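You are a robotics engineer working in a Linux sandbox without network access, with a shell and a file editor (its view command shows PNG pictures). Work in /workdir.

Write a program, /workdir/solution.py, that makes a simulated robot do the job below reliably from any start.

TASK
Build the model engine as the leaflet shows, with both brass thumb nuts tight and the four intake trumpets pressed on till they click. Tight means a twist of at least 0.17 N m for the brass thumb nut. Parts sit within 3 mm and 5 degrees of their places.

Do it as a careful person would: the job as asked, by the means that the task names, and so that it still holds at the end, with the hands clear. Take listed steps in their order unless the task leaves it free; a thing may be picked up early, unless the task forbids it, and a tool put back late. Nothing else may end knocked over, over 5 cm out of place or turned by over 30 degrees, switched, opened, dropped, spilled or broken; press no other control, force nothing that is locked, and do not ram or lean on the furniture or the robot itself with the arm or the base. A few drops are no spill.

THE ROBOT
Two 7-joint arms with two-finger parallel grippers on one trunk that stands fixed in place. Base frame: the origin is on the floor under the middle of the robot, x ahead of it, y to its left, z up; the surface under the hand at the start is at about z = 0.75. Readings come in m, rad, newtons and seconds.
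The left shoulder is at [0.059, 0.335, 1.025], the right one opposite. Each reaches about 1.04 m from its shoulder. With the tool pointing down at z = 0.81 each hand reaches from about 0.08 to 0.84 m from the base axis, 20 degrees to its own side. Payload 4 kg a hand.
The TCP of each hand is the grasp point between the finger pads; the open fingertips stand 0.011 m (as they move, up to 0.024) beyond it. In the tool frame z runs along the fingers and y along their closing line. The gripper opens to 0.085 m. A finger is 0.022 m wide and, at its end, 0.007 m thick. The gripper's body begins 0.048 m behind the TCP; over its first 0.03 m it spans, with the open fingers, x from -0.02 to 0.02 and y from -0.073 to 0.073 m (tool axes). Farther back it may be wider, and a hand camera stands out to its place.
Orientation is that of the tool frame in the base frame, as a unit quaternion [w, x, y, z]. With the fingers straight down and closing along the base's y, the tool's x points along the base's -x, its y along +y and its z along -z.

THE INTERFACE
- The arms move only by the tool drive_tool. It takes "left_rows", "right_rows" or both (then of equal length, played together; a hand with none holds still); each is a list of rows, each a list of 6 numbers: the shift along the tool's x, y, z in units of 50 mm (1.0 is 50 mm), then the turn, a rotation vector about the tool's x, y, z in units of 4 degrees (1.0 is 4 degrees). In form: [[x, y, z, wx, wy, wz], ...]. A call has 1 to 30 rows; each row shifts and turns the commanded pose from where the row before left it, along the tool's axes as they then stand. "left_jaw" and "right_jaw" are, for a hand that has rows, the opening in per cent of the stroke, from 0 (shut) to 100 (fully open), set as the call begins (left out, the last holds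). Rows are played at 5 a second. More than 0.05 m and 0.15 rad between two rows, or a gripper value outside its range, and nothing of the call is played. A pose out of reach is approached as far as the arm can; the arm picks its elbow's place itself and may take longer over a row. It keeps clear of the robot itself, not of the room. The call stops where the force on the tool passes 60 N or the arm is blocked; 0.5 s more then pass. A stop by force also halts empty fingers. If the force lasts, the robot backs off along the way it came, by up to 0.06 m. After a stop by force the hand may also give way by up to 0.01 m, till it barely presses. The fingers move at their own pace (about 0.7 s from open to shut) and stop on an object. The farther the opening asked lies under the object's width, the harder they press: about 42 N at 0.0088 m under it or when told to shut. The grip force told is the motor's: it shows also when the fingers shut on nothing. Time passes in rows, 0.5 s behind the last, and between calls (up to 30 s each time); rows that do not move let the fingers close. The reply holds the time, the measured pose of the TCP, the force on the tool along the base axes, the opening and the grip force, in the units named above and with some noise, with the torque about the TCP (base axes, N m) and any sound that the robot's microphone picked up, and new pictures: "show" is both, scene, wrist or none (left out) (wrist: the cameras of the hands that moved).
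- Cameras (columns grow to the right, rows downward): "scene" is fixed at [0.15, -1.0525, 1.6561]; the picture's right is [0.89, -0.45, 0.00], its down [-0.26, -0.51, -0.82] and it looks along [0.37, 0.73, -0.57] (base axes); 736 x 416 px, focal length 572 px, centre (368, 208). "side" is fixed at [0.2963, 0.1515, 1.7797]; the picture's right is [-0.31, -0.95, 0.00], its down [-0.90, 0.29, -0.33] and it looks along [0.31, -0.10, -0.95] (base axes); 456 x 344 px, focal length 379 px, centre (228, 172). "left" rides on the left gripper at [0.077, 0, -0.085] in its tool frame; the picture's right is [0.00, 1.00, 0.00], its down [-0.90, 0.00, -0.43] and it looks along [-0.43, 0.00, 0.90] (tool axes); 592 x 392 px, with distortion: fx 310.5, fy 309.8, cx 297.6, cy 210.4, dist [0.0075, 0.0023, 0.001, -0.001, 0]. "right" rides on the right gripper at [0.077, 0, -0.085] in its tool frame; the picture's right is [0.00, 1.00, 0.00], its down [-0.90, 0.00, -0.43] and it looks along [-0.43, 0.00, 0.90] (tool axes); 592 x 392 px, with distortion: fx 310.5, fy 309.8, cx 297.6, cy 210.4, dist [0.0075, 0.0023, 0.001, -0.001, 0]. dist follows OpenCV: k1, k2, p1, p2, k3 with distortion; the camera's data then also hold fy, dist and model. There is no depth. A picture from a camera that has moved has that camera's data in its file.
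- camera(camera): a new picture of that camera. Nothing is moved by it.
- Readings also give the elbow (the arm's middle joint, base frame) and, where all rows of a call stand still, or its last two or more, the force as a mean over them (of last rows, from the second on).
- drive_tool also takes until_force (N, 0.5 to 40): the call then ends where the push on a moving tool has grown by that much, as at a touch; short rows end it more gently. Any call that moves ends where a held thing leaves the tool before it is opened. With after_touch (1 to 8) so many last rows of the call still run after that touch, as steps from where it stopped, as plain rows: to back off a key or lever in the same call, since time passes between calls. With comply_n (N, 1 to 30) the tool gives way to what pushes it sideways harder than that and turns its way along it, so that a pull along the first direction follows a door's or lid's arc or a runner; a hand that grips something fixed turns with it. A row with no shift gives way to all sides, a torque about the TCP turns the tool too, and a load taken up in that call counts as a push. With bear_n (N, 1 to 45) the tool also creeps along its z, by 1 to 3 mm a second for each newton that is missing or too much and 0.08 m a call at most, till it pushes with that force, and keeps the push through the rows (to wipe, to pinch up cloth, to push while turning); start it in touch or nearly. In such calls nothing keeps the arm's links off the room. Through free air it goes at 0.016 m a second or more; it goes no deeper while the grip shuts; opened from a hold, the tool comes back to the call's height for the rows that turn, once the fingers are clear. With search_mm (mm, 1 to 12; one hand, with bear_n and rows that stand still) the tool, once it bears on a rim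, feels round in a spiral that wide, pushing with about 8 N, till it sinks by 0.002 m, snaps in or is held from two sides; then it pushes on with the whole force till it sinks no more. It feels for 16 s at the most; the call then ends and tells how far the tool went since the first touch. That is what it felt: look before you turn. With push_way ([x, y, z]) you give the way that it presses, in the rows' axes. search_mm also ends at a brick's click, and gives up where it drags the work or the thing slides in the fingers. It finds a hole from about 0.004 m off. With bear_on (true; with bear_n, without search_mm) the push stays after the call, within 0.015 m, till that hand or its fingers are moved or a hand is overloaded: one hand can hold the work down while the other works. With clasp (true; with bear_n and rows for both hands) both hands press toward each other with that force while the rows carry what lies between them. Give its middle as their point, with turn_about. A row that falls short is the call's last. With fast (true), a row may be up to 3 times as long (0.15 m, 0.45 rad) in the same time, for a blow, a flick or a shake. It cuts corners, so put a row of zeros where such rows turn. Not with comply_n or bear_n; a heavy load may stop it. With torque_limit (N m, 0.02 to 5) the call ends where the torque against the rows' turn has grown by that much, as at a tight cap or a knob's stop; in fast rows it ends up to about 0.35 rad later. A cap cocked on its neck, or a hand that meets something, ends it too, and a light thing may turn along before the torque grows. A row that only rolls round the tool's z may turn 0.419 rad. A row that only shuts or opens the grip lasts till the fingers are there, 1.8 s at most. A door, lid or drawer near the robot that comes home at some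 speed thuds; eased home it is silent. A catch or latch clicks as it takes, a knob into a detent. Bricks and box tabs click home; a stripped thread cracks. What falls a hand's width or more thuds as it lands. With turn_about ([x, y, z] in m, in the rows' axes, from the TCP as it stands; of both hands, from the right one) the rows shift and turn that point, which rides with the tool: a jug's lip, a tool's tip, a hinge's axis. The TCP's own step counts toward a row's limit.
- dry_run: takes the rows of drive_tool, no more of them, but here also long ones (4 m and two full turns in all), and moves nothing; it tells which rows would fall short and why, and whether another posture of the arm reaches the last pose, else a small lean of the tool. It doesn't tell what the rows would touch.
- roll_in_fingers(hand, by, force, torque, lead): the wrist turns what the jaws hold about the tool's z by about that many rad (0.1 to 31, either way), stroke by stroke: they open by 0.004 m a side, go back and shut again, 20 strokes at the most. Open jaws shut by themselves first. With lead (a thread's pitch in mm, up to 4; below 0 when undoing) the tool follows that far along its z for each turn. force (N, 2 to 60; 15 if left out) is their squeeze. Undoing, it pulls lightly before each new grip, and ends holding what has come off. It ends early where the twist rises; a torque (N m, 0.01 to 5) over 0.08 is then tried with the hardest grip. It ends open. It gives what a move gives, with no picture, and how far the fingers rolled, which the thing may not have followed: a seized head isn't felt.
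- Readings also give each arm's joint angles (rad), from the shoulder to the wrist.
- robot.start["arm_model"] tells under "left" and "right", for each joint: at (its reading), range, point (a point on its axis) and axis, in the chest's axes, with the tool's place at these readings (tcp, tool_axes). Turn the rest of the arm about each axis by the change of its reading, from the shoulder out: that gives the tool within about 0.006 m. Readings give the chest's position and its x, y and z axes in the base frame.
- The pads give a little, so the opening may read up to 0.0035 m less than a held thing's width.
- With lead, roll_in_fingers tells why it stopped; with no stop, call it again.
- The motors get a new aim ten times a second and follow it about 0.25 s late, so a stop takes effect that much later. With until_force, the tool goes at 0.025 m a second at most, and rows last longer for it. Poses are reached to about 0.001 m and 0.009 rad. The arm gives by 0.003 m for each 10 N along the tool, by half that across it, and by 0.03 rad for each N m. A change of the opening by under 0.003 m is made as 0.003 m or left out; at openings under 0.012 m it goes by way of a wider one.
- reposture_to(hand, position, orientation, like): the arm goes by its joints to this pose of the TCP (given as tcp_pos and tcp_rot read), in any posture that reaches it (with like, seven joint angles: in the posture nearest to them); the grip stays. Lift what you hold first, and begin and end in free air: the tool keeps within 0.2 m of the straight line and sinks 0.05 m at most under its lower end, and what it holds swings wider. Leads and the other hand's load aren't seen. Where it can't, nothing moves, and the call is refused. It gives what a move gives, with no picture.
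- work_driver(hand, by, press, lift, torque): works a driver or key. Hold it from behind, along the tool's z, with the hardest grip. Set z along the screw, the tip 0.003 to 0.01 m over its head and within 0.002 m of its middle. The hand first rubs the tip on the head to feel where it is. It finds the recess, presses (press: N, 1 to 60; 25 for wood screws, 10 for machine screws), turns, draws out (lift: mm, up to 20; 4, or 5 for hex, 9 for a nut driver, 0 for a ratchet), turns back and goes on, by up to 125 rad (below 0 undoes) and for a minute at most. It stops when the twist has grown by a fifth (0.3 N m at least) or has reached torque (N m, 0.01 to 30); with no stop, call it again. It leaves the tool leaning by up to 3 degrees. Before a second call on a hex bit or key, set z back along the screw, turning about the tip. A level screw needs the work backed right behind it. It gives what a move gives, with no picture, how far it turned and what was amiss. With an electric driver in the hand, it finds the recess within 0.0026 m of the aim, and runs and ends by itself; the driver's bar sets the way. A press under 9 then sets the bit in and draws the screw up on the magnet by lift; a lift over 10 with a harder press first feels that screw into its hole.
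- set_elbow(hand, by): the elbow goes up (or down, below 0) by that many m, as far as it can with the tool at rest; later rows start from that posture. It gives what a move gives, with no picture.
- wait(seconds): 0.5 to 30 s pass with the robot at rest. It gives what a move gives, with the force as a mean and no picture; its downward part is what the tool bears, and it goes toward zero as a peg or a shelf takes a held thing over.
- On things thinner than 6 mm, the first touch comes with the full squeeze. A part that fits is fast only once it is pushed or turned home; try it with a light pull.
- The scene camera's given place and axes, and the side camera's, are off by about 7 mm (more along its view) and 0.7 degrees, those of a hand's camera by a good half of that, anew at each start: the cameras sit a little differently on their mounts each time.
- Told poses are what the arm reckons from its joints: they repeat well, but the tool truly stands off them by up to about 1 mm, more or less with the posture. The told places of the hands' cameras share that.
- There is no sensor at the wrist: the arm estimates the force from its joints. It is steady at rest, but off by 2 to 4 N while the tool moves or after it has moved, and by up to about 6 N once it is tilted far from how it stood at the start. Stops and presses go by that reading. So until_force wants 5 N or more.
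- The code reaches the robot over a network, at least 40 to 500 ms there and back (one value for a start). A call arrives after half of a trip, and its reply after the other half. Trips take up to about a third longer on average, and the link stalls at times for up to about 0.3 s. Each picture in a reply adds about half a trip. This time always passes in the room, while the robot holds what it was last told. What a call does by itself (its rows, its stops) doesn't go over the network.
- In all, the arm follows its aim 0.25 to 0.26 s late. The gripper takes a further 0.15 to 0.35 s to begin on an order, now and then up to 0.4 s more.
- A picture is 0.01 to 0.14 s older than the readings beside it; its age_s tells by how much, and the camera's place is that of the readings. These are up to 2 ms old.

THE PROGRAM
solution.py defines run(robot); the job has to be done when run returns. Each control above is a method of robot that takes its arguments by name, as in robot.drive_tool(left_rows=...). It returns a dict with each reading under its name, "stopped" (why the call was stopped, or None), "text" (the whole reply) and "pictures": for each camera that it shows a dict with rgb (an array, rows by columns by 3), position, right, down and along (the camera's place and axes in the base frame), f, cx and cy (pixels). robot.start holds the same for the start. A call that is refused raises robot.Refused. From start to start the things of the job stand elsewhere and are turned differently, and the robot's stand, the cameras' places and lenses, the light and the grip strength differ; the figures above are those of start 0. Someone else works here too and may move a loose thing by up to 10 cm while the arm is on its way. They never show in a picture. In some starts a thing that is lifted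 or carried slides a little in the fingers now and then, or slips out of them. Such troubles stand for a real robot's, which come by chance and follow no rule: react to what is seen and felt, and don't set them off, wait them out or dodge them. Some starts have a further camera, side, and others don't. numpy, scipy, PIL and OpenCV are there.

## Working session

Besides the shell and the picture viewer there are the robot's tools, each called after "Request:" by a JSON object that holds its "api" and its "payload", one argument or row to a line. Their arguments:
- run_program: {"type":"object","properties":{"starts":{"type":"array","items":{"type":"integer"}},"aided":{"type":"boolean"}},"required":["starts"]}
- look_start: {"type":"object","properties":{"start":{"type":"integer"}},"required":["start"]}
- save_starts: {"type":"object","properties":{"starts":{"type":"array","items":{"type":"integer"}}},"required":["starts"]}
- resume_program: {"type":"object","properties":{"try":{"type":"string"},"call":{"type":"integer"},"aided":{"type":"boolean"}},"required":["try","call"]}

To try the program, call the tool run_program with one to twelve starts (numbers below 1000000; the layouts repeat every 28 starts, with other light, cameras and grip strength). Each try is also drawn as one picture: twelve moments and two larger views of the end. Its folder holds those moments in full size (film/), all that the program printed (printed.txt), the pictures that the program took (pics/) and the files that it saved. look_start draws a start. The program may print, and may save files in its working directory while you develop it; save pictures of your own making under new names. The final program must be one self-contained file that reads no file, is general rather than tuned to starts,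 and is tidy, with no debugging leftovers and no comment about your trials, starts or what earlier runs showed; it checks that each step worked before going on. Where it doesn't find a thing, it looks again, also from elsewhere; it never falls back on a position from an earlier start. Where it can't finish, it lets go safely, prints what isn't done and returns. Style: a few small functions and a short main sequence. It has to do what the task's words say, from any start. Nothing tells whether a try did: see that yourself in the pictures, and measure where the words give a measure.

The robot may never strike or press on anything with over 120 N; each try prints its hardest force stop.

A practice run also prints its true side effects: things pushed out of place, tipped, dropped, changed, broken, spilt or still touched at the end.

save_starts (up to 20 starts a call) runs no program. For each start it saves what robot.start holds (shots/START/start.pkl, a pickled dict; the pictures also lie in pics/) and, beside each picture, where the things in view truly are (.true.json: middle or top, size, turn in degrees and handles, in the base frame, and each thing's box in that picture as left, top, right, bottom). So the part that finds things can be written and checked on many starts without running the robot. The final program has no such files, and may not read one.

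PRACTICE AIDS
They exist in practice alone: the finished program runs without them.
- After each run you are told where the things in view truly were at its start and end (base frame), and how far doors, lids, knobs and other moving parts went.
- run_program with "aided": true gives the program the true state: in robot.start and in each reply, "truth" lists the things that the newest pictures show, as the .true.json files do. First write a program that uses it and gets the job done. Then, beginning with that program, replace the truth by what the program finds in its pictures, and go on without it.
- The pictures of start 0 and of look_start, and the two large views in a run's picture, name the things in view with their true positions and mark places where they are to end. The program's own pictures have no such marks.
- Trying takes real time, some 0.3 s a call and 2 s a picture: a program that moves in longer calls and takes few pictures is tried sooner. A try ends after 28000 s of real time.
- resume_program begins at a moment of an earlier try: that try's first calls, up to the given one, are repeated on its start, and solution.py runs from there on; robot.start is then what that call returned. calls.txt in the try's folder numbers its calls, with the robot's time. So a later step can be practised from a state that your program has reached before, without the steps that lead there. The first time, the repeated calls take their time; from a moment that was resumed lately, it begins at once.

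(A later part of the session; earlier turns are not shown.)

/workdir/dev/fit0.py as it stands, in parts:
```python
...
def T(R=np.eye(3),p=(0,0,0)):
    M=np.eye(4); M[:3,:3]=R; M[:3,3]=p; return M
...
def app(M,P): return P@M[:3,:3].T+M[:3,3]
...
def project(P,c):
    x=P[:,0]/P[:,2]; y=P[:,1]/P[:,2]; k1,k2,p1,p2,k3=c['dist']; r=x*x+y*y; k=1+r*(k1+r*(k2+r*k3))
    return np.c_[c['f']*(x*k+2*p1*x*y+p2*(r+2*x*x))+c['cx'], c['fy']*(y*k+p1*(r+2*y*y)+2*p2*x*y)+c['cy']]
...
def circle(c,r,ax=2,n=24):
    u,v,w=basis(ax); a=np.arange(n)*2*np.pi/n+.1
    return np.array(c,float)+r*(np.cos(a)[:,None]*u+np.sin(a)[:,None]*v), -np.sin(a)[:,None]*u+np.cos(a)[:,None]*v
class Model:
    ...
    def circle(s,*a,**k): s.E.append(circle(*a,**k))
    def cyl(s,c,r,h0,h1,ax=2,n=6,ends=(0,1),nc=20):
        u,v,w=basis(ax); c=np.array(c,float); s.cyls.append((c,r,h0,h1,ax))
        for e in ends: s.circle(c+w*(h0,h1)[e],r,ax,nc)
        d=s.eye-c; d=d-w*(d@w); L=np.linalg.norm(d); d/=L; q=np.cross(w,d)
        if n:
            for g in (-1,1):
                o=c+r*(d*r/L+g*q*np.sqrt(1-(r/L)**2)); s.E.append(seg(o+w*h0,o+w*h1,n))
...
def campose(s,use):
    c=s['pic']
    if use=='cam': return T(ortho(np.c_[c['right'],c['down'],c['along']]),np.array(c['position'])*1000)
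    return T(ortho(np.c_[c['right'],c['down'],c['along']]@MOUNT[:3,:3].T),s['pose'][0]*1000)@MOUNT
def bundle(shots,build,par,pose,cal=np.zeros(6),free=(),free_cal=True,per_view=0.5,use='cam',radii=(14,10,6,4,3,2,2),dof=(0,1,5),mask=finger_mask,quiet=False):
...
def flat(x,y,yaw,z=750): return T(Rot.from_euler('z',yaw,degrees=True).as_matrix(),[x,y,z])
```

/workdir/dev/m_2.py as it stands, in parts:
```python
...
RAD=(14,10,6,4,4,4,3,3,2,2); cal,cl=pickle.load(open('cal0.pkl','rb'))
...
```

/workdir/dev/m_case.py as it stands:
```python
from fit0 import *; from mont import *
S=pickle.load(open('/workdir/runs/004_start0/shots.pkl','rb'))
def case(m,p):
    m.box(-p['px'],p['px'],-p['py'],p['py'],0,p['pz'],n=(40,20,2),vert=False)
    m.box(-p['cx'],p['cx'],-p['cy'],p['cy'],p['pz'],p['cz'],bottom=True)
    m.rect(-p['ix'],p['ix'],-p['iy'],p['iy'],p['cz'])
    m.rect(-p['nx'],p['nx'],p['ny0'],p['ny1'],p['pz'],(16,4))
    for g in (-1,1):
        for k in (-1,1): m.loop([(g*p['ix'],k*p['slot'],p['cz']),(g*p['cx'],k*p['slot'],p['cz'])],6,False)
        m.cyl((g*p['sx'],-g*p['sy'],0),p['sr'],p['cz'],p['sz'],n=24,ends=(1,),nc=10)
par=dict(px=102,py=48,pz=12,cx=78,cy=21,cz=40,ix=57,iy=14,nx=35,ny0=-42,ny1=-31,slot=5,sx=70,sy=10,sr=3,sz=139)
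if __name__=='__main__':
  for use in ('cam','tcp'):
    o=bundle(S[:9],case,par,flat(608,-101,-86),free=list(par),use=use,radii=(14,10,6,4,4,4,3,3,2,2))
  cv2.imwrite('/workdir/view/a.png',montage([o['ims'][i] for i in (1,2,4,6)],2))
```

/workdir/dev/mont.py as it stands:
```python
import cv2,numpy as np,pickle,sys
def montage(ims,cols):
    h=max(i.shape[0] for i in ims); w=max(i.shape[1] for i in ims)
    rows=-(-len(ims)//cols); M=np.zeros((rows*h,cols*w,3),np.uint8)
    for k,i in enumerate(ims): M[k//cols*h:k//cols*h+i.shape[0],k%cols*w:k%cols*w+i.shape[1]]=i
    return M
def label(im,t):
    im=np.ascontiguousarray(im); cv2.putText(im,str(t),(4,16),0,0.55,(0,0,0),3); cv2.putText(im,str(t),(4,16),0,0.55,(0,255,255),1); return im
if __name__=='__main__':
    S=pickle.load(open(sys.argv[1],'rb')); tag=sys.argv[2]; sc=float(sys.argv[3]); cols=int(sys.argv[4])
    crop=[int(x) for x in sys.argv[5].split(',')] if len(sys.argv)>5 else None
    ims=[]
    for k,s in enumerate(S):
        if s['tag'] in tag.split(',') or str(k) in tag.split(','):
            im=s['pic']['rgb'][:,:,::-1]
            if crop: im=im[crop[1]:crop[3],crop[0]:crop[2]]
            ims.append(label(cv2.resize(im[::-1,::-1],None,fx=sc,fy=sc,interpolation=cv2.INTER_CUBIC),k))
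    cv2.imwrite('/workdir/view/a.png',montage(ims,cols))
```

Request:
{"api": "run_program", "payload": {
  "starts": [1,2,3,8,13,15,17,20,23,25,26,27],
  "aided": true
}}

```text
start 1: the program ran to its end; ended at 14 s after 6 calls; force stops 0; side effects: none; picture: runs/007_start1/film.png
truly, at the start (base frame, m): engine crankcase middle [0.595, 0.12, 0.82], turned -90.0 degrees; crankshaft middle [0.746, 0.11, 0.775], turned -82.0 degrees; cylinder block middle [0.554, 0.391, 0.77], turned 159.0 degrees; cylinder liner middle [0.769, 0.399, 0.764], turned 56.0 degrees; cylinder liner middle [0.738, 0.246, 0.764], turned -88.0 degrees; cylinder liner middle [0.599, 0.299, 0.764], turned -89.0 degrees; cylinder liner middle [0.422, 0.084, 0.764], turned 61.0 degrees; cylinder head middle [0.514, -0.098, 0.767], turned -89.0 degrees; camshaft middle [0.481, 0.194, 0.757], turned 151.0 degrees; cam cover middle [0.686, 0.324, 0.762], turned -95.0 degrees; brass thumb nut middle [0.673, -0.005, 0.757], turned 169.0 degrees; brass thumb nut middle [0.719, -0.05, 0.757], turned -6.0 degrees; intake trumpet middle [0.711, -0.137, 0.76], turned -84.0 degrees; intake trumpet middle [0.816, -0.164, 0.76], turned 159.0 degrees; intake trumpet middle [0.584, -0.037, 0.76], turned 5.0 degrees; intake trumpet middle [0.74, -0.192, 0.76], turned 90.0 degrees
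truly, at the end (base frame, m): engine crankcase middle [0.595, 0.12, 0.82], turned -90.0 degrees; crankshaft middle [0.746, 0.11, 0.775], turned -82.0 degrees; cylinder block middle [0.554, 0.391, 0.77], turned 159.0 degrees; cylinder liner middle [0.769, 0.399, 0.764], turned 56.0 degrees; cylinder liner middle [0.738, 0.246, 0.764], turned -88.0 degrees; cylinder liner middle [0.599, 0.299, 0.764], turned -89.0 degrees; cylinder liner middle [0.422, 0.084, 0.764], turned 61.0 degrees; cylinder head middle [0.514, -0.098, 0.767], turned -89.0 degrees; camshaft middle [0.481, 0.194, 0.757], turned 151.0 degrees; cam cover middle [0.686, 0.324, 0.762], turned -95.0 degrees; brass thumb nut middle [0.673, -0.005, 0.757], turned 169.0 degrees; brass thumb nut middle [0.719, -0.05, 0.757], turned -6.0 degrees; intake trumpet middle [0.711, -0.137, 0.76], turned -84.0 degrees; intake trumpet middle [0.816, -0.164, 0.76], turned 159.0 degrees; intake trumpet middle [0.584, -0.037, 0.76], turned 5.0 degrees; intake trumpet middle [0.74, -0.192, 0.76], turned 90.0 degrees

start 2: the program ran to its end; ended at 15 s after 6 calls; force stops 0; side effects: none; picture: runs/007_start2/film.png
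truly, at the start (base frame, m): engine crankcase middle [0.474, 0.011, 0.82], turned -124.0 degrees; crankshaft middle [0.724, 0.003, 0.775], turned -98.0 degrees; cylinder block middle [0.633, 0.32, 0.77], turned 178.0 degrees; cylinder liner middle [0.528, 0.24, 0.764], turned 142.0 degrees; cylinder liner middle [0.47, 0.205, 0.764], turned -16.0 degrees; cylinder liner middle [0.818, 0.281, 0.764], turned 30.0 degrees; cylinder liner middle [0.57, 0.151, 0.764], turned 82.0 degrees; cylinder head middle [0.582, -0.205, 0.767], turned -86.0 degrees; camshaft middle [0.687, 0.009, 0.769], turned -98.0 degrees; cam cover middle [0.67, 0.237, 0.762], turned 168.0 degrees; brass thumb nut middle [0.505, -0.152, 0.757], turned -102.0 degrees; brass thumb nut middle [0.37, -0.15, 0.757], turned -129.0 degrees; intake trumpet middle [0.68, -0.252, 0.76], turned 162.0 degrees; intake trumpet middle [0.694, -0.127, 0.76], turned -51.0 degrees; intake trumpet middle [0.719, -0.315, 0.76], turned 81.0 degrees; intake trumpet middle [0.621, 0.073, 0.76], turned -20.0 degrees
truly, at the end (base frame, m): engine crankcase middle [0.474, 0.011, 0.82], turned -124.0 degrees; crankshaft middle [0.724, 0.003, 0.775], turned -98.0 degrees; cylinder block middle [0.633, 0.32, 0.77], turned 178.0 degrees; cylinder liner middle [0.528, 0.24, 0.764], turned 142.0 degrees; cylinder liner middle [0.47, 0.205, 0.764], turned -16.0 degrees; cylinder liner middle [0.818, 0.281, 0.764], turned 30.0 degrees; cylinder liner middle [0.57, 0.151, 0.764], turned 82.0 degrees; cylinder head middle [0.582, -0.205, 0.767], turned -86.0 degrees; camshaft middle [0.687, 0.009, 0.769], turned -98.0 degrees; cam cover middle [0.67, 0.237, 0.762], turned 168.0 degrees; brass thumb nut middle [0.505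, -0.152, 0.757], turned -102.0 degrees; brass thumb nut middle [0.37, -0.15, 0.757], turned -129.0 degrees; intake trumpet middle [0.68, -0.252, 0.76], turned 162.0 degrees; intake trumpet middle [0.694, -0.127, 0.76], turned -51.0 degrees; intake trumpet middle [0.719, -0.315, 0.76], turned 81.0 degrees; intake trumpet middle [0.621, 0.073, 0.76], turned -20.0 degrees

start 3: the program ran to its end; ended at 17 s after 6 calls; force stops 0; side effects: none; picture: runs/007_start3/film.png
truly, at the start (base frame, m): engine crankcase middle [0.595, 0.07, 0.82], turned -90.0 degrees; crankshaft middle [0.742, -0.039, 0.773], turned -94.0 degrees; cylinder block middle [0.588, 0.31, 0.77], turned -85.0 degrees; cylinder liner middle [0.46, 0.231, 0.764], turned -41.0 degrees; cylinder liner middle [0.684, 0.294, 0.764], turned 137.0 degrees; cylinder liner middle [0.436, 0.157, 0.764], turned 114.0 degrees; cylinder liner middle [0.583, -0.076, 0.764], turned 180.0 degrees; cylinder head middle [0.564, -0.194, 0.767], turned -90.0 degrees; camshaft middle [0.508, 0.076, 0.757], turned 69.0 degrees; cam cover middle [0.76, 0.293, 0.762], turned -93.0 degrees; brass thumb nut middle [0.455, -0.09, 0.757], turned 167.0 degrees; brass thumb nut middle [0.636, -0.253, 0.757], turned 67.0 degrees; intake trumpet middle [0.635, -0.069, 0.771], turned -90.0 degrees; intake trumpet middle [0.424, 0.093, 0.76], turned 139.0 degrees; intake trumpet middle [0.646, -0.16, 0.76], turned 48.0 degrees; intake trumpet middle [0.711, -0.167, 0.76], turned 13.0 degrees
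truly, at the end (base frame, m): engine crankcase middle [0.595, 0.07, 0.82], turned -90.0 degrees; crankshaft middle [0.742, -0.039, 0.773], turned -94.0 degrees; cylinder block middle [0.588, 0.31, 0.77], turned -85.0 degrees; cylinder liner middle [0.46, 0.231, 0.764], turned -41.0 degrees; cylinder liner middle [0.684, 0.294, 0.764], turned 137.0 degrees; cylinder liner middle [0.436, 0.157, 0.764], turned 114.0 degrees; cylinder liner middle [0.583, -0.076, 0.764], turned 180.0 degrees; cylinder head middle [0.564, -0.194, 0.767], turned -90.0 degrees; camshaft middle [0.508, 0.076, 0.757], turned 69.0 degrees; cam cover middle [0.76, 0.293, 0.762], turned -93.0 degrees; brass thumb nut middle [0.455, -0.09, 0.757], turned 167.0 degrees; brass thumb nut middle [0.636, -0.253, 0.757], turned 67.0 degrees; intake trumpet middle [0.635, -0.069, 0.771], turned -90.0 degrees; intake trumpet middle [0.424, 0.093, 0.76], turned 139.0 degrees; intake trumpet middle [0.646, -0.16, 0.76], turned 48.0 degrees; intake trumpet middle [0.711, -0.167, 0.76], turned 13.0 degrees

start 8: the program ran to its end; ended at 15 s after 6 calls; force stops 0; side effects: none; picture: runs/007_start8/film.png
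truly, at the start (base frame, m): engine crankcase middle [0.434, 0.175, 0.82], turned -82.0 degrees; crankshaft middle [0.726, -0.002, 0.775], turned -86.0 degrees; cylinder block middle [0.61, 0.035, 0.77], turned -92.0 degrees; cylinder liner middle [0.72, 0.34, 0.764], turned -1.0 degrees; cylinder liner middle [0.537, -0.009, 0.764], turned 115.0 degrees; cylinder liner middle [0.543, 0.046, 0.764], turned 119.0 degrees; cylinder liner middle [0.618, 0.241, 0.764], turned 148.0 degrees; cylinder head middle [0.598, -0.181, 0.767], turned -79.0 degrees; camshaft middle [0.684, -0.1, 0.759], turned -100.0 degrees; cam cover middle [0.694, 0.188, 0.762], turned -99.0 degrees; brass thumb nut middle [0.513, -0.088, 0.757], turned 67.0 degrees; brass thumb nut middle [0.632, -0.302, 0.757], turned -112.0 degrees; intake trumpet middle [0.739, -0.247, 0.76], turned -63.0 degrees; intake trumpet middle [0.484, -0.323, 0.76], turned -48.0 degrees; intake trumpet middle [0.422, -0.199, 0.76], turned -24.0 degrees; intake trumpet middle [0.743, -0.159, 0.76], turned -167.0 degrees
truly, at the end (base frame, m): engine crankcase middle [0.434, 0.175, 0.82], turned -82.0 degrees; crankshaft middle [0.726, -0.002, 0.775], turned -86.0 degrees; cylinder block middle [0.61, 0.035, 0.77], turned -92.0 degrees; cylinder liner middle [0.72, 0.34, 0.764], turned -1.0 degrees; cylinder liner middle [0.537, -0.009, 0.764], turned 115.0 degrees; cylinder liner middle [0.543, 0.046, 0.764], turned 119.0 degrees; cylinder liner middle [0.618, 0.241, 0.764], turned 148.0 degrees; cylinder head middle [0.598, -0.181, 0.767], turned -79.0 degrees; camshaft middle [0.684, -0.1, 0.759], turned -100.0 degrees; cam cover middle [0.694, 0.188, 0.762], turned -99.0 degrees; brass thumb nut middle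 [0.513, -0.088, 0.757], turned 67.0 degrees; brass thumb nut middle [0.632, -0.302, 0.757], turned -112.0 degrees; intake trumpet middle [0.739, -0.247, 0.76], turned -63.0 degrees; intake trumpet middle [0.484, -0.323, 0.76], turned -48.0 degrees; intake trumpet middle [0.422, -0.199, 0.76], turned -24.0 degrees; intake trumpet middle [0.743, -0.159, 0.76], turned -167.0 degrees

start 13: the program ran to its end; ended at 15 s after 6 calls; force stops 0; side effects: none; picture: runs/007_start13/film.png
truly, at the start (base frame, m): engine crankcase middle [0.597, -0.123, 0.82], turned 89.0 degrees; crankshaft middle [0.738, -0.061, 0.775], turned -94.0 degrees; cylinder block middle [0.555, 0.09, 0.77], turned -88.0 degrees; cylinder liner middle [0.434, 0.158, 0.764], turned -77.0 degrees; cylinder liner middle [0.604, 0.018, 0.764], turned 74.0 degrees; cylinder liner middle [0.436, -0.148, 0.764], turned 90.0 degrees; cylinder liner middle [0.672, 0.044, 0.764], turned 22.0 degrees; cylinder head middle [0.628, -0.392, 0.767], turned -178.0 degrees; camshaft middle [0.669, -0.105, 0.757], turned -90.0 degrees; cam cover middle [0.797, 0.218, 0.762], turned 77.0 degrees; brass thumb nut middle [0.437, -0.091, 0.757], turned 116.0 degrees; brass thumb nut middle [0.436, -0.277, 0.757], turned -171.0 degrees; intake trumpet middle [0.687, -0.309, 0.76], turned 128.0 degrees; intake trumpet middle [0.497, -0.042, 0.76], turned -120.0 degrees; intake trumpet middle [0.566, -0.283, 0.76], turned 24.0 degrees; intake trumpet middle [0.452, -0.363, 0.76], turned 36.0 degrees
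truly, at the end (base frame, m): engine crankcase middle [0.597, -0.123, 0.82], turned 89.0 degrees; crankshaft middle [0.738, -0.061, 0.775], turned -94.0 degrees; cylinder block middle [0.555, 0.09, 0.77], turned -88.0 degrees; cylinder liner middle [0.434, 0.158, 0.764], turned -77.0 degrees; cylinder liner middle [0.604, 0.018, 0.764], turned 74.0 degrees; cylinder liner middle [0.436, -0.148, 0.764], turned 90.0 degrees; cylinder liner middle [0.672, 0.044, 0.764], turned 22.0 degrees; cylinder head middle [0.628, -0.392, 0.767], turned -178.0 degrees; camshaft middle [0.669, -0.105, 0.757], turned -90.0 degrees; cam cover middle [0.797, 0.218, 0.762], turned 77.0 degrees; brass thumb nut middle [0.437, -0.091, 0.757], turned 116.0 degrees; brass thumb nut middle [0.436, -0.277, 0.757], turned -171.0 degrees; intake trumpet middle [0.687, -0.309, 0.76], turned 128.0 degrees; intake trumpet middle [0.497, -0.042, 0.76], turned -120.0 degrees; intake trumpet middle [0.566, -0.283, 0.76], turned 24.0 degrees; intake trumpet middle [0.452, -0.363, 0.76], turned 36.0 degrees

start 15: the program ran to its end; ended at 17 s after 6 calls; force stops 0; side effects: none; picture: runs/007_start15/film.png
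truly, at the start (base frame, m): engine crankcase middle [0.492, 0.024, 0.82], turned 1.0 degrees; crankshaft middle [0.702, -0.015, 0.775], turned -101.0 degrees; cylinder block middle [0.42, 0.245, 0.77], turned 44.0 degrees; cylinder liner middle [0.818, 0.303, 0.764], turned -115.0 degrees; cylinder liner middle [0.541, 0.188, 0.764], turned -100.0 degrees; cylinder liner middle [0.547, -0.079, 0.764], turned -164.0 degrees; cylinder liner middle [0.658, 0.126, 0.764], turned 5.0 degrees; cylinder head middle [0.631, -0.201, 0.767], turned -37.0 degrees; camshaft middle [0.651, 0.204, 0.757], turned 74.0 degrees; cam cover middle [0.72, 0.23, 0.762], turned -90.0 degrees; brass thumb nut middle [0.757, -0.235, 0.757], turned 146.0 degrees; brass thumb nut middle [0.412, -0.069, 0.757], turned 29.0 degrees; intake trumpet middle [0.579, 0.127, 0.76], turned -100.0 degrees; intake trumpet middle [0.506, -0.154, 0.76], turned 99.0 degrees; intake trumpet middle [0.415, -0.214, 0.76], turned 100.0 degrees; intake trumpet middle [0.449, -0.318, 0.76], turned 48.0 degrees
truly, at the end (base frame, m): engine crankcase middle [0.492, 0.024, 0.82], turned 1.0 degrees; crankshaft middle [0.702, -0.015, 0.775], turned -101.0 degrees; cylinder block middle [0.42, 0.245, 0.77], turned 44.0 degrees; cylinder liner middle [0.818, 0.303, 0.764], turned -115.0 degrees; cylinder liner middle [0.541, 0.188, 0.764], turned -100.0 degrees; cylinder liner middle [0.547, -0.079, 0.764], turned -164.0 degrees; cylinder liner middle [0.658, 0.126, 0.764], turned 5.0 degrees; cylinder head middle [0.631, -0.201, 0.767], turned -37.0 degrees; camshaft middle [0.651, 0.204, 0.757], turned 74.0 degrees; cam cover middle [0.72, 0.23, 0.762], turned -90.0 degrees; brass thumb nut middle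 [0.757, -0.235, 0.757], turned 146.0 degrees; brass thumb nut middle [0.412, -0.069, 0.757], turned 29.0 degrees; intake trumpet middle [0.579, 0.127, 0.76], turned -100.0 degrees; intake trumpet middle [0.506, -0.154, 0.76], turned 99.0 degrees; intake trumpet middle [0.415, -0.214, 0.76], turned 100.0 degrees; intake trumpet middle [0.449, -0.318, 0.76], turned 48.0 degrees

start 17: the program ran to its end; ended at 21 s after 6 calls; force stops 0; side effects: none; picture: runs/007_start17/film.png
truly, at the start (base frame, m): engine crankcase middle [0.656, 0.037, 0.82], turned -85.0 degrees; crankshaft middle [0.787, 0.02, 0.775], turned -90.0 degrees; cylinder block middle [0.529, 0.255, 0.77], turned -106.0 degrees; cylinder liner middle [0.735, 0.25, 0.764], turned 129.0 degrees; cylinder liner middle [0.555, 0.065, 0.764], turned -105.0 degrees; cylinder liner middle [0.504, 0.128, 0.764], turned 78.0 degrees; cylinder liner middle [0.678, 0.229, 0.764], turned 11.0 degrees; cylinder head middle [0.554, -0.179, 0.767], turned -76.0 degrees; camshaft middle [0.736, 0.071, 0.763], turned 90.0 degrees; cam cover middle [0.814, 0.319, 0.762], turned -175.0 degrees; brass thumb nut middle [0.649, -0.286, 0.757], turned -104.0 degrees; brass thumb nut middle [0.774, -0.178, 0.757], turned 62.0 degrees; intake trumpet middle [0.744, -0.298, 0.76], turned 46.0 degrees; intake trumpet middle [0.775, -0.109, 0.76], turned 78.0 degrees; intake trumpet middle [0.521, -0.022, 0.76], turned 114.0 degrees; intake trumpet middle [0.678, -0.221, 0.76], turned 72.0 degrees
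truly, at the end (base frame, m): engine crankcase middle [0.656, 0.037, 0.82], turned -85.0 degrees; crankshaft middle [0.787, 0.02, 0.775], turned -90.0 degrees; cylinder block middle [0.529, 0.255, 0.77], turned -106.0 degrees; cylinder liner middle [0.735, 0.25, 0.764], turned 129.0 degrees; cylinder liner middle [0.555, 0.065, 0.764], turned -105.0 degrees; cylinder liner middle [0.504, 0.128, 0.764], turned 78.0 degrees; cylinder liner middle [0.678, 0.229, 0.764], turned 11.0 degrees; cylinder head middle [0.554, -0.179, 0.767], turned -76.0 degrees; camshaft middle [0.736, 0.071, 0.763], turned 90.0 degrees; cam cover middle [0.814, 0.319, 0.762], turned -175.0 degrees; brass thumb nut middle [0.649, -0.286, 0.757], turned -104.0 degrees; brass thumb nut middle [0.774, -0.178, 0.757], turned 62.0 degrees; intake trumpet middle [0.744, -0.298, 0.76], turned 46.0 degrees; intake trumpet middle [0.775, -0.109, 0.76], turned 78.0 degrees; intake trumpet middle [0.521, -0.022, 0.76], turned 114.0 degrees; intake trumpet middle [0.678, -0.221, 0.76], turned 72.0 degrees

start 20: the program ran to its end; ended at 19 s after 6 calls; force stops 0; side effects: none; picture: runs/007_start20/film.png
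truly, at the start (base frame, m): engine crankcase middle [0.51, -0.142, 0.82], turned 4.0 degrees; crankshaft middle [0.71, -0.082, 0.775], turned -90.0 degrees; cylinder block middle [0.47, 0.115, 0.77], turned 122.0 degrees; cylinder liner middle [0.64, 0.118, 0.764], turned -49.0 degrees; cylinder liner middle [0.741, 0.132, 0.764], turned 5.0 degrees; cylinder liner middle [0.651, 0.048, 0.764], turned -106.0 degrees; cylinder liner middle [0.652, -0.202, 0.764], turned -13.0 degrees; cylinder head middle [0.46, -0.298, 0.767], turned -162.0 degrees; camshaft middle [0.642, -0.116, 0.756], turned 88.0 degrees; cam cover middle [0.761, 0.218, 0.762], turned 12.0 degrees; brass thumb nut middle [0.688, -0.336, 0.757], turned 83.0 degrees; brass thumb nut middle [0.694, -0.256, 0.757], turned -35.0 degrees; intake trumpet middle [0.749, -0.253, 0.76], turned 160.0 degrees; intake trumpet middle [0.851, -0.338, 0.76], turned -100.0 degrees; intake trumpet middle [0.712, -0.423, 0.76], turned 129.0 degrees; intake trumpet middle [0.599, -0.304, 0.76], turned 98.0 degrees
truly, at the end (base frame, m): engine crankcase middle [0.51, -0.142, 0.82], turned 4.0 degrees; crankshaft middle [0.71, -0.082, 0.775], turned -90.0 degrees; cylinder block middle [0.47, 0.115, 0.77], turned 122.0 degrees; cylinder liner middle [0.64, 0.118, 0.764], turned -49.0 degrees; cylinder liner middle [0.741, 0.132, 0.764], turned 5.0 degrees; cylinder liner middle [0.651, 0.048, 0.764], turned -106.0 degrees; cylinder liner middle [0.652, -0.202, 0.764], turned -13.0 degrees; cylinder head middle [0.46, -0.298, 0.767], turned -162.0 degrees; camshaft middle [0.642, -0.116, 0.756], turned 88.0 degrees; cam cover middle [0.761, 0.218, 0.762], turned 12.0 degrees; brass thumb nut middle [0.688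, -0.336, 0.757], turned 83.0 degrees; brass thumb nut middle [0.694, -0.256, 0.757], turned -35.0 degrees; intake trumpet middle [0.749, -0.253, 0.76], turned 160.0 degrees; intake trumpet middle [0.851, -0.338, 0.76], turned -100.0 degrees; intake trumpet middle [0.712, -0.423, 0.76], turned 129.0 degrees; intake trumpet middle [0.599, -0.304, 0.76], turned 98.0 degrees

start 23: the program ran to its end; ended at 17 s after 6 calls; force stops 0; side effects: none; picture: runs/007_start23/film.png
truly, at the start (base frame, m): engine crankcase middle [0.482, 0.158, 0.82], turned 170.0 degrees; crankshaft middle [0.761, -0.029, 0.764], turned 79.0 degrees; cylinder block middle [0.441, 0.273, 0.77], turned 175.0 degrees; cylinder liner middle [0.645, 0.222, 0.764], turned -62.0 degrees; cylinder liner middle [0.525, 0.011, 0.764], turned -1.0 degrees; cylinder liner middle [0.85, 0.372, 0.764], turned -58.0 degrees; cylinder liner middle [0.747, 0.148, 0.764], turned -109.0 degrees; cylinder head middle [0.497, -0.224, 0.767], turned -174.0 degrees; camshaft middle [0.693, 0.046, 0.769], turned -94.0 degrees; cam cover middle [0.72, 0.28, 0.762], turned -90.0 degrees; brass thumb nut middle [0.532, -0.127, 0.757], turned -115.0 degrees; brass thumb nut middle [0.589, -0.148, 0.757], turned -167.0 degrees; intake trumpet middle [0.743, -0.155, 0.76], turned 85.0 degrees; intake trumpet middle [0.602, -0.055, 0.76], turned 150.0 degrees; intake trumpet middle [0.646, -0.171, 0.76], turned -140.0 degrees; intake trumpet middle [0.885, -0.196, 0.76], turned -165.0 degrees
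truly, at the end (base frame, m): engine crankcase middle [0.482, 0.158, 0.82], turned 170.0 degrees; crankshaft middle [0.761, -0.029, 0.764], turned 79.0 degrees; cylinder block middle [0.441, 0.273, 0.77], turned 175.0 degrees; cylinder liner middle [0.645, 0.222, 0.764], turned -62.0 degrees; cylinder liner middle [0.525, 0.011, 0.764], turned -1.0 degrees; cylinder liner middle [0.85, 0.372, 0.764], turned -58.0 degrees; cylinder liner middle [0.747, 0.148, 0.764], turned -109.0 degrees; cylinder head middle [0.497, -0.224, 0.767], turned -174.0 degrees; camshaft middle [0.693, 0.046, 0.769], turned -94.0 degrees; cam cover middle [0.72, 0.28, 0.762], turned -90.0 degrees; brass thumb nut middle [0.532, -0.127, 0.757], turned -115.0 degrees; brass thumb nut middle [0.589, -0.148, 0.757], turned -167.0 degrees; intake trumpet middle [0.743, -0.155, 0.76], turned 85.0 degrees; intake trumpet middle [0.602, -0.055, 0.76], turned 150.0 degrees; intake trumpet middle [0.646, -0.171, 0.76], turned -140.0 degrees; intake trumpet middle [0.885, -0.196, 0.76], turned -165.0 degrees

start 25: the program ran to its end; ended at 17 s after 6 calls; force stops 0; side effects: none; picture: runs/007_start25/film.png
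truly, at the start (base frame, m): engine crankcase middle [0.598, -0.068, 0.82], turned 93.0 degrees; crankshaft middle [0.732, -0.178, 0.775], turned -92.0 degrees; cylinder block middle [0.491, 0.132, 0.77], turned -167.0 degrees; cylinder liner middle [0.423, 0.252, 0.764], turned -59.0 degrees; cylinder liner middle [0.648, 0.128, 0.764], turned -7.0 degrees; cylinder liner middle [0.543, -0.223, 0.764], turned 54.0 degrees; cylinder liner middle [0.846, 0.164, 0.764], turned -112.0 degrees; cylinder head middle [0.537, -0.291, 0.767], turned -177.0 degrees; camshaft middle [0.695, -0.176, 0.769], turned -92.0 degrees; cam cover middle [0.697, 0.09, 0.762], turned -90.0 degrees; brass thumb nut middle [0.837, -0.354, 0.757], turned -6.0 degrees; brass thumb nut middle [0.754, -0.433, 0.757], turned -26.0 degrees; intake trumpet middle [0.648, -0.337, 0.76], turned -17.0 degrees; intake trumpet middle [0.457, -0.035, 0.76], turned 55.0 degrees; intake trumpet middle [0.41, -0.173, 0.76], turned 40.0 degrees; intake trumpet middle [0.477, -0.192, 0.76], turned -172.0 degrees
truly, at the end (base frame, m): engine crankcase middle [0.598, -0.068, 0.82], turned 93.0 degrees; crankshaft middle [0.732, -0.178, 0.775], turned -92.0 degrees; cylinder block middle [0.491, 0.132, 0.77], turned -167.0 degrees; cylinder liner middle [0.423, 0.252, 0.764], turned -59.0 degrees; cylinder liner middle [0.648, 0.128, 0.764], turned -7.0 degrees; cylinder liner middle [0.543, -0.223, 0.764], turned 54.0 degrees; cylinder liner middle [0.846, 0.164, 0.764], turned -112.0 degrees; cylinder head middle [0.537, -0.291, 0.767], turned -177.0 degrees; camshaft middle [0.695, -0.176, 0.769], turned -92.0 degrees; cam cover middle [0.697, 0.09, 0.762], turned -90.0 degrees; brass thumb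 nut middle [0.837, -0.354, 0.757], turned -6.0 degrees; brass thumb nut middle [0.754, -0.433, 0.757], turned -26.0 degrees; intake trumpet middle [0.648, -0.337, 0.76], turned -17.0 degrees; intake trumpet middle [0.457, -0.035, 0.76], turned 55.0 degrees; intake trumpet middle [0.41, -0.173, 0.76], turned 40.0 degrees; intake trumpet middle [0.477, -0.192, 0.76], turned -172.0 degrees

start 26: the program ran to its end; ended at 15 s after 6 calls; force stops 0; side effects: none; picture: runs/007_start26/film.png
truly, at the start (base frame, m): engine crankcase middle [0.52, -0.099, 0.82], turned 151.0 degrees; crankshaft middle [0.722, -0.099, 0.775], turned -106.0 degrees; cylinder block middle [0.593, 0.174, 0.77], turned -98.0 degrees; cylinder liner middle [0.527, 0.038, 0.764], turned 127.0 degrees; cylinder liner middle [0.788, 0.222, 0.764], turned -165.0 degrees; cylinder liner middle [0.613, 0.062, 0.764], turned 157.0 degrees; cylinder liner middle [0.466, 0.084, 0.764], turned 140.0 degrees; cylinder head middle [0.465, -0.307, 0.767], turned -98.0 degrees; camshaft middle [0.686, -0.088, 0.769], turned -106.0 degrees; cam cover middle [0.689, 0.154, 0.762], turned -75.0 degrees; brass thumb nut middle [0.861, -0.338, 0.757], turned 10.0 degrees; brass thumb nut middle [0.684, -0.36, 0.757], turned -30.0 degrees; intake trumpet middle [0.729, -0.298, 0.76], turned 74.0 degrees; intake trumpet middle [0.549, -0.227, 0.76], turned -67.0 degrees; intake trumpet middle [0.602, -0.328, 0.76], turned 76.0 degrees; intake trumpet middle [0.629, -0.237, 0.76], turned 178.0 degrees
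truly, at the end (base frame, m): engine crankcase middle [0.52, -0.099, 0.82], turned 151.0 degrees; crankshaft middle [0.722, -0.099, 0.775], turned -106.0 degrees; cylinder block middle [0.593, 0.174, 0.77], turned -98.0 degrees; cylinder liner middle [0.527, 0.038, 0.764], turned 127.0 degrees; cylinder liner middle [0.788, 0.222, 0.764], turned -165.0 degrees; cylinder liner middle [0.613, 0.062, 0.764], turned 157.0 degrees; cylinder liner middle [0.466, 0.084, 0.764], turned 140.0 degrees; cylinder head middle [0.465, -0.307, 0.767], turned -98.0 degrees; camshaft middle [0.686, -0.088, 0.769], turned -106.0 degrees; cam cover middle [0.689, 0.154, 0.762], turned -75.0 degrees; brass thumb nut middle [0.861, -0.338, 0.757], turned 10.0 degrees; brass thumb nut middle [0.684, -0.36, 0.757], turned -30.0 degrees; intake trumpet middle [0.729, -0.298, 0.76], turned 74.0 degrees; intake trumpet middle [0.549, -0.227, 0.76], turned -67.0 degrees; intake trumpet middle [0.602, -0.328, 0.76], turned 76.0 degrees; intake trumpet middle [0.629, -0.237, 0.76], turned 178.0 degrees

start 27: the program ran to its end; ended at 14 s after 6 calls; force stops 0; side effects: none; picture: runs/007_start27/film.png
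truly, at the start (base frame, m): engine crankcase middle [0.573, 0.014, 0.82], turned -94.0 degrees; crankshaft middle [0.731, 0.029, 0.775], turned -86.0 degrees; cylinder block middle [0.541, 0.213, 0.77], turned 96.0 degrees; cylinder liner middle [0.608, 0.294, 0.764], turned -4.0 degrees; cylinder liner middle [0.437, 0.124, 0.764], turned -70.0 degrees; cylinder liner middle [0.608, 0.167, 0.764], turned -37.0 degrees; cylinder liner middle [0.46, 0.044, 0.764], turned -80.0 degrees; cylinder head middle [0.6, -0.219, 0.767], turned -72.0 degrees; camshaft middle [0.667, -0.037, 0.756], turned 90.0 degrees; cam cover middle [0.748, 0.247, 0.762], turned 93.0 degrees; brass thumb nut middle [0.747, -0.1, 0.757], turned -49.0 degrees; brass thumb nut middle [0.698, -0.12, 0.757], turned 6.0 degrees; intake trumpet middle [0.823, -0.303, 0.76], turned 29.0 degrees; intake trumpet middle [0.756, -0.175, 0.76], turned 114.0 degrees; intake trumpet middle [0.451, -0.044, 0.76], turned 77.0 degrees; intake trumpet middle [0.765, -0.267, 0.76], turned 9.0 degrees
truly, at the end (base frame, m): engine crankcase middle [0.573, 0.014, 0.82], turned -94.0 degrees; crankshaft middle [0.731, 0.029, 0.775], turned -86.0 degrees; cylinder block middle [0.541, 0.213, 0.77], turned 96.0 degrees; cylinder liner middle [0.608, 0.294, 0.764], turned -4.0 degrees; cylinder liner middle [0.437, 0.124, 0.764], turned -70.0 degrees; cylinder liner middle [0.608, 0.167, 0.764], turned -37.0 degrees; cylinder liner middle [0.46, 0.044, 0.764], turned -80.0 degrees; cylinder head middle [0.6, -0.219, 0.767], turned -72.0 degrees; camshaft middle [0.667, -0.037, 0.756], turned 90.0 degrees; cam cover middle [0.748, 0.247, 0.762], turned 93.0 degrees; brass thumb nut middle [0.747, -0.1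, 0.757], turned -49.0 degrees; brass thumb nut middle [0.698, -0.12, 0.757], turned 6.0 degrees; intake trumpet middle [0.823, -0.303, 0.76], turned 29.0 degrees; intake trumpet middle [0.756, -0.175, 0.76], turned 114.0 degrees; intake trumpet middle [0.451, -0.044, 0.76], turned 77.0 degrees; intake trumpet middle [0.765, -0.267, 0.76], turned 9.0 degrees
```

```bash
cd /workdir; python3 - <<'E'
import pickle,sys,cv2,glob; sys.path.insert(0,'dev')
from mont import *
from fit0 import project,campose,app
ims=[]
for f in sorted(glob.glob('runs/007*/survey.pkl'),key=lambda f:int(f.split('start')[1].split('/')[0])):
    D=pickle.load(open(f,'rb')); c=[t for t in D['truth'] if t['name']=='crankshaft'][0]['centre']
    s=D['shots'][6 if c[1]>0 else 9]
    u=project(app(np.linalg.inv(campose(s,'cam')),np.array([c])*1000),s['pic'])[0]
    im=cv2.getRectSubPix(s['pic']['rgb'][:,:,::-1].copy(),(340,170),(float(np.clip(u[0],170,422)),float(u[1]-20)))
    ims.append(label(cv2.resize(im[::-1,::-1],None,fx=1.5,fy=1.5,interpolation=cv2.INTER_CUBIC),f.split('start')[1].split('/')[0]))
cv2.imwrite('view/a.png',montage(ims,3))
E
```

```text
(no output)
```

View /workdir/view/a.png

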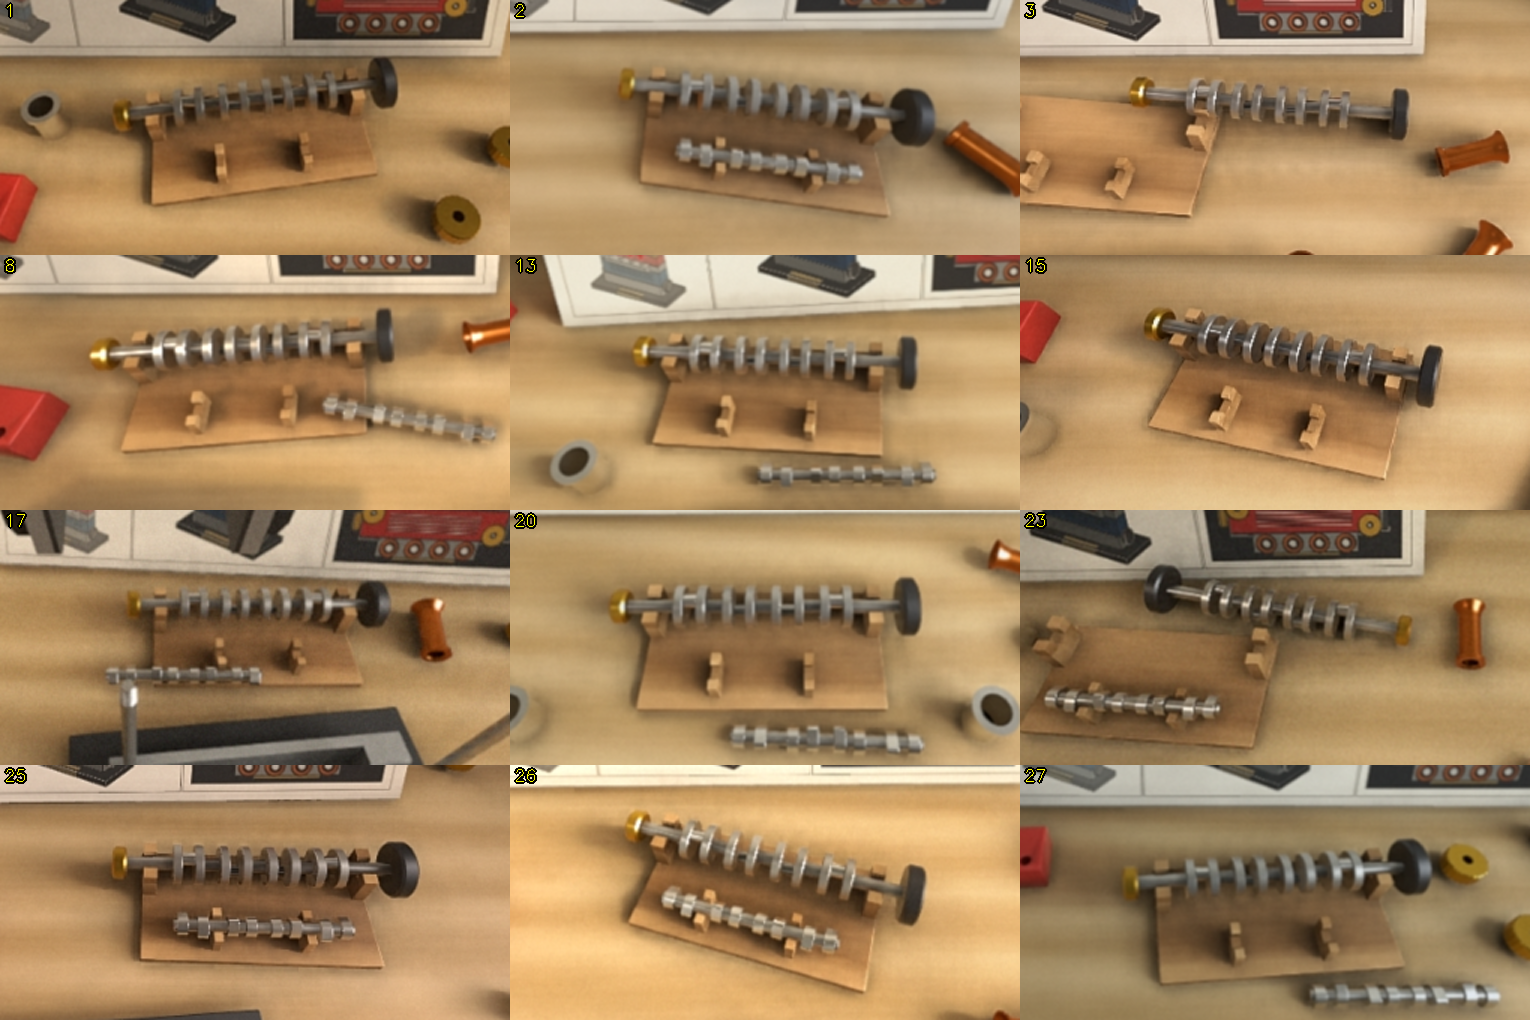

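```bash
cd /workdir/dev; cat > m_4.py <<'E'
from m_case import *
from m_2 import shrink,RAD
cal=np.r_[-0.99,1.92,4.68,np.radians([-0.175,0.219,0.081])]; ims=[]
R2=(6,4,4,3,3,2,2,2)
def liner(m,p):
    m.cyl((0,0,0),p['fr'],p['f0'],28,n=2,nc=40); m.cyl((0,0,0),p['r'],0,p['f0'],n=10,ends=(0,),nc=30); m.circle((0,0,28),p['ri'],n=30)
lp=dict(fr=11.5,f0=25,r=10,ri=8)
o=bundle([S[i] for i in (1,2,5,6,10,7)],liner,lp,flat(509,-110,0),cal,free=list(lp),free_cal=False,radii=R2,dof=(0,1,2),per_view=.1); ims+=[o['ims'][i] for i in (3,4)]
def nut(m,p):
    m.cyl((0,0,0),p['r'],p['z0'],14,n=5,ends=(0,),nc=30); m.circle((0,0,15),p['rt'],n=40); m.circle((0,0,15),p['ri'],n=16)
lp=dict(r=12,z0=3,rt=11,ri=3)
o=bundle([S[i] for i in (28,29,30,13)],nut,lp,flat(725,-218,0),cal,free=list(lp),free_cal=False,radii=R2,dof=(0,1,2),per_view=.1,mask=lambda uv:uv[:,0]<0); ims+=[o['ims'][i] for i in (0,)]
def trumpet(m,p):
    m.cyl((0,0,0),p['fr'],0,p['f1'],n=3,nc=30); m.cyl((0,0,0),p['r'],p['f1'],32,n=16,ends=()); m.circle((0,0,0),p['ri'],n=20); m.circle((0,0,p['L']),p['br'],n=40)
lp=dict(fr=9,f1=4,r=7.3,ri=5.3,L=42,br=10.7)
o=bundle([S[i] for i in (38,39,40,41,42,0,1,4,6,7)],trumpet,lp,flat(480,12,-152)@T(Rot.from_euler('y',88,degrees=True).as_matrix(),[-21,0,9]),cal,free=list(lp),free_cal=False,radii=R2,dof=(0,1,2,3,4),per_view=.1); ims+=[o['ims'][i] for i in (1,3,8)]
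def crank(m,p):
    m.cyl((0,0,0),p['r'],-80,-52,0,ends=(),n=10); m.cyl((0,0,0),p['r'],52,80,0,ends=(),n=10)
    for x in (-42,-14,14,42):
        for g in (-1,1): m.cyl((0,0,0),p['wr'],x+g*p['wo']-p['wt'],x+g*p['wo']+p['wt'],0,n=2,nc=24)
    m.cyl((0,0,0),p['fr'],p['f0'],p['f1'],0,nc=30); m.cyl((0,0,0),p['pr'],p['p0'],p['p1'],0)
lp=dict(r=4,wr=12,wo=7,wt=2.5,fr=16.5,f0=81,f1=90,pr=10,p0=-87,p1=-80)
o=bundle([S[i] for i in (28,29,30,4,6,7,1)],crank,lp,flat(741,-77.5,-87,775),cal,free=list(lp),free_cal=False,radii=R2,dof=(0,1,2,5),per_view=.1); big=[o['ims'][0]]
def cam(m,p):
    m.cyl((0,0,0),p['r'],-p['L'],p['L'],0,n=50)
    for x in 'abcd':
        for g in (-1,1): m.cyl((0,0,0),p['lr'],g*p[x]-p['t'],g*p[x]+p['t'],0,n=3,nc=16)
lp=dict(r=3.5,L=51,lr=5,t=3,a=7,b=18,c=35,d=46)
o=bundle([S[i] for i in (24,25,26,27,23)],cam,lp,flat(754.5,-395,-49,757),cal,free=list(lp),free_cal=False,radii=R2,dof=(0,1,2,5),per_view=.1); big+=[cv2.rotate(o['ims'][0],0)]
ims=[cv2.resize(i,None,fx=300/max(i.shape),fy=300/max(i.shape)) for i in ims]
A=[montage(ims,6)]+big; w=max(a.shape[1] for a in A)
cv2.imwrite('/workdir/view/a.png',np.vstack([np.pad(a,((0,0),(0,w-a.shape[1]),(0,0))) for a in A]))
E
python3 m_4.py | grep -v ^cal
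```

```text
med res 0.124 n 571 pose [ 508.43 -109.83  749.56] [0. 0. 0.]
{'fr': ((12.03), (0.04)), 'f0': ((28.0), (0.18)), 'r': ((9.83), (0.16)), 'ri': ((7.88), (20.0))}/workdir/dev/fit0.py:41: RuntimeWarning: invalid value encountered in sqrt
  o=c+r*(d*r/L+g*q*np.sqrt(1-(r/L)**2)); s.E.append(seg(o+w*h0,o+w*h1,n))
Traceback (most recent call last):
  File "/workdir/dev/m_4.py", line 8, in <module>
    o=bundle([S[i] for i in (1,2,5,6,10,7)],liner,lp,flat(509,-110,0),cal,free=list(lp),free_cal=False,radii=R2,dof=(0,1,2),per_view=.1); ims+=[o['ims'][i] for i in (3,4)]
  File "/workdir/dev/fit0.py", line 113, in bundle
    for u in uv: cv2.circle(im,(int((u[0]*3+1)*8),int((u[1]*3+1)*8)),10,(0,255,0),-1,cv2.LINE_AA,3)
                                ~~~^^^^^^^^^^^^^^
ValueError: cannot convert float NaN to integer
```

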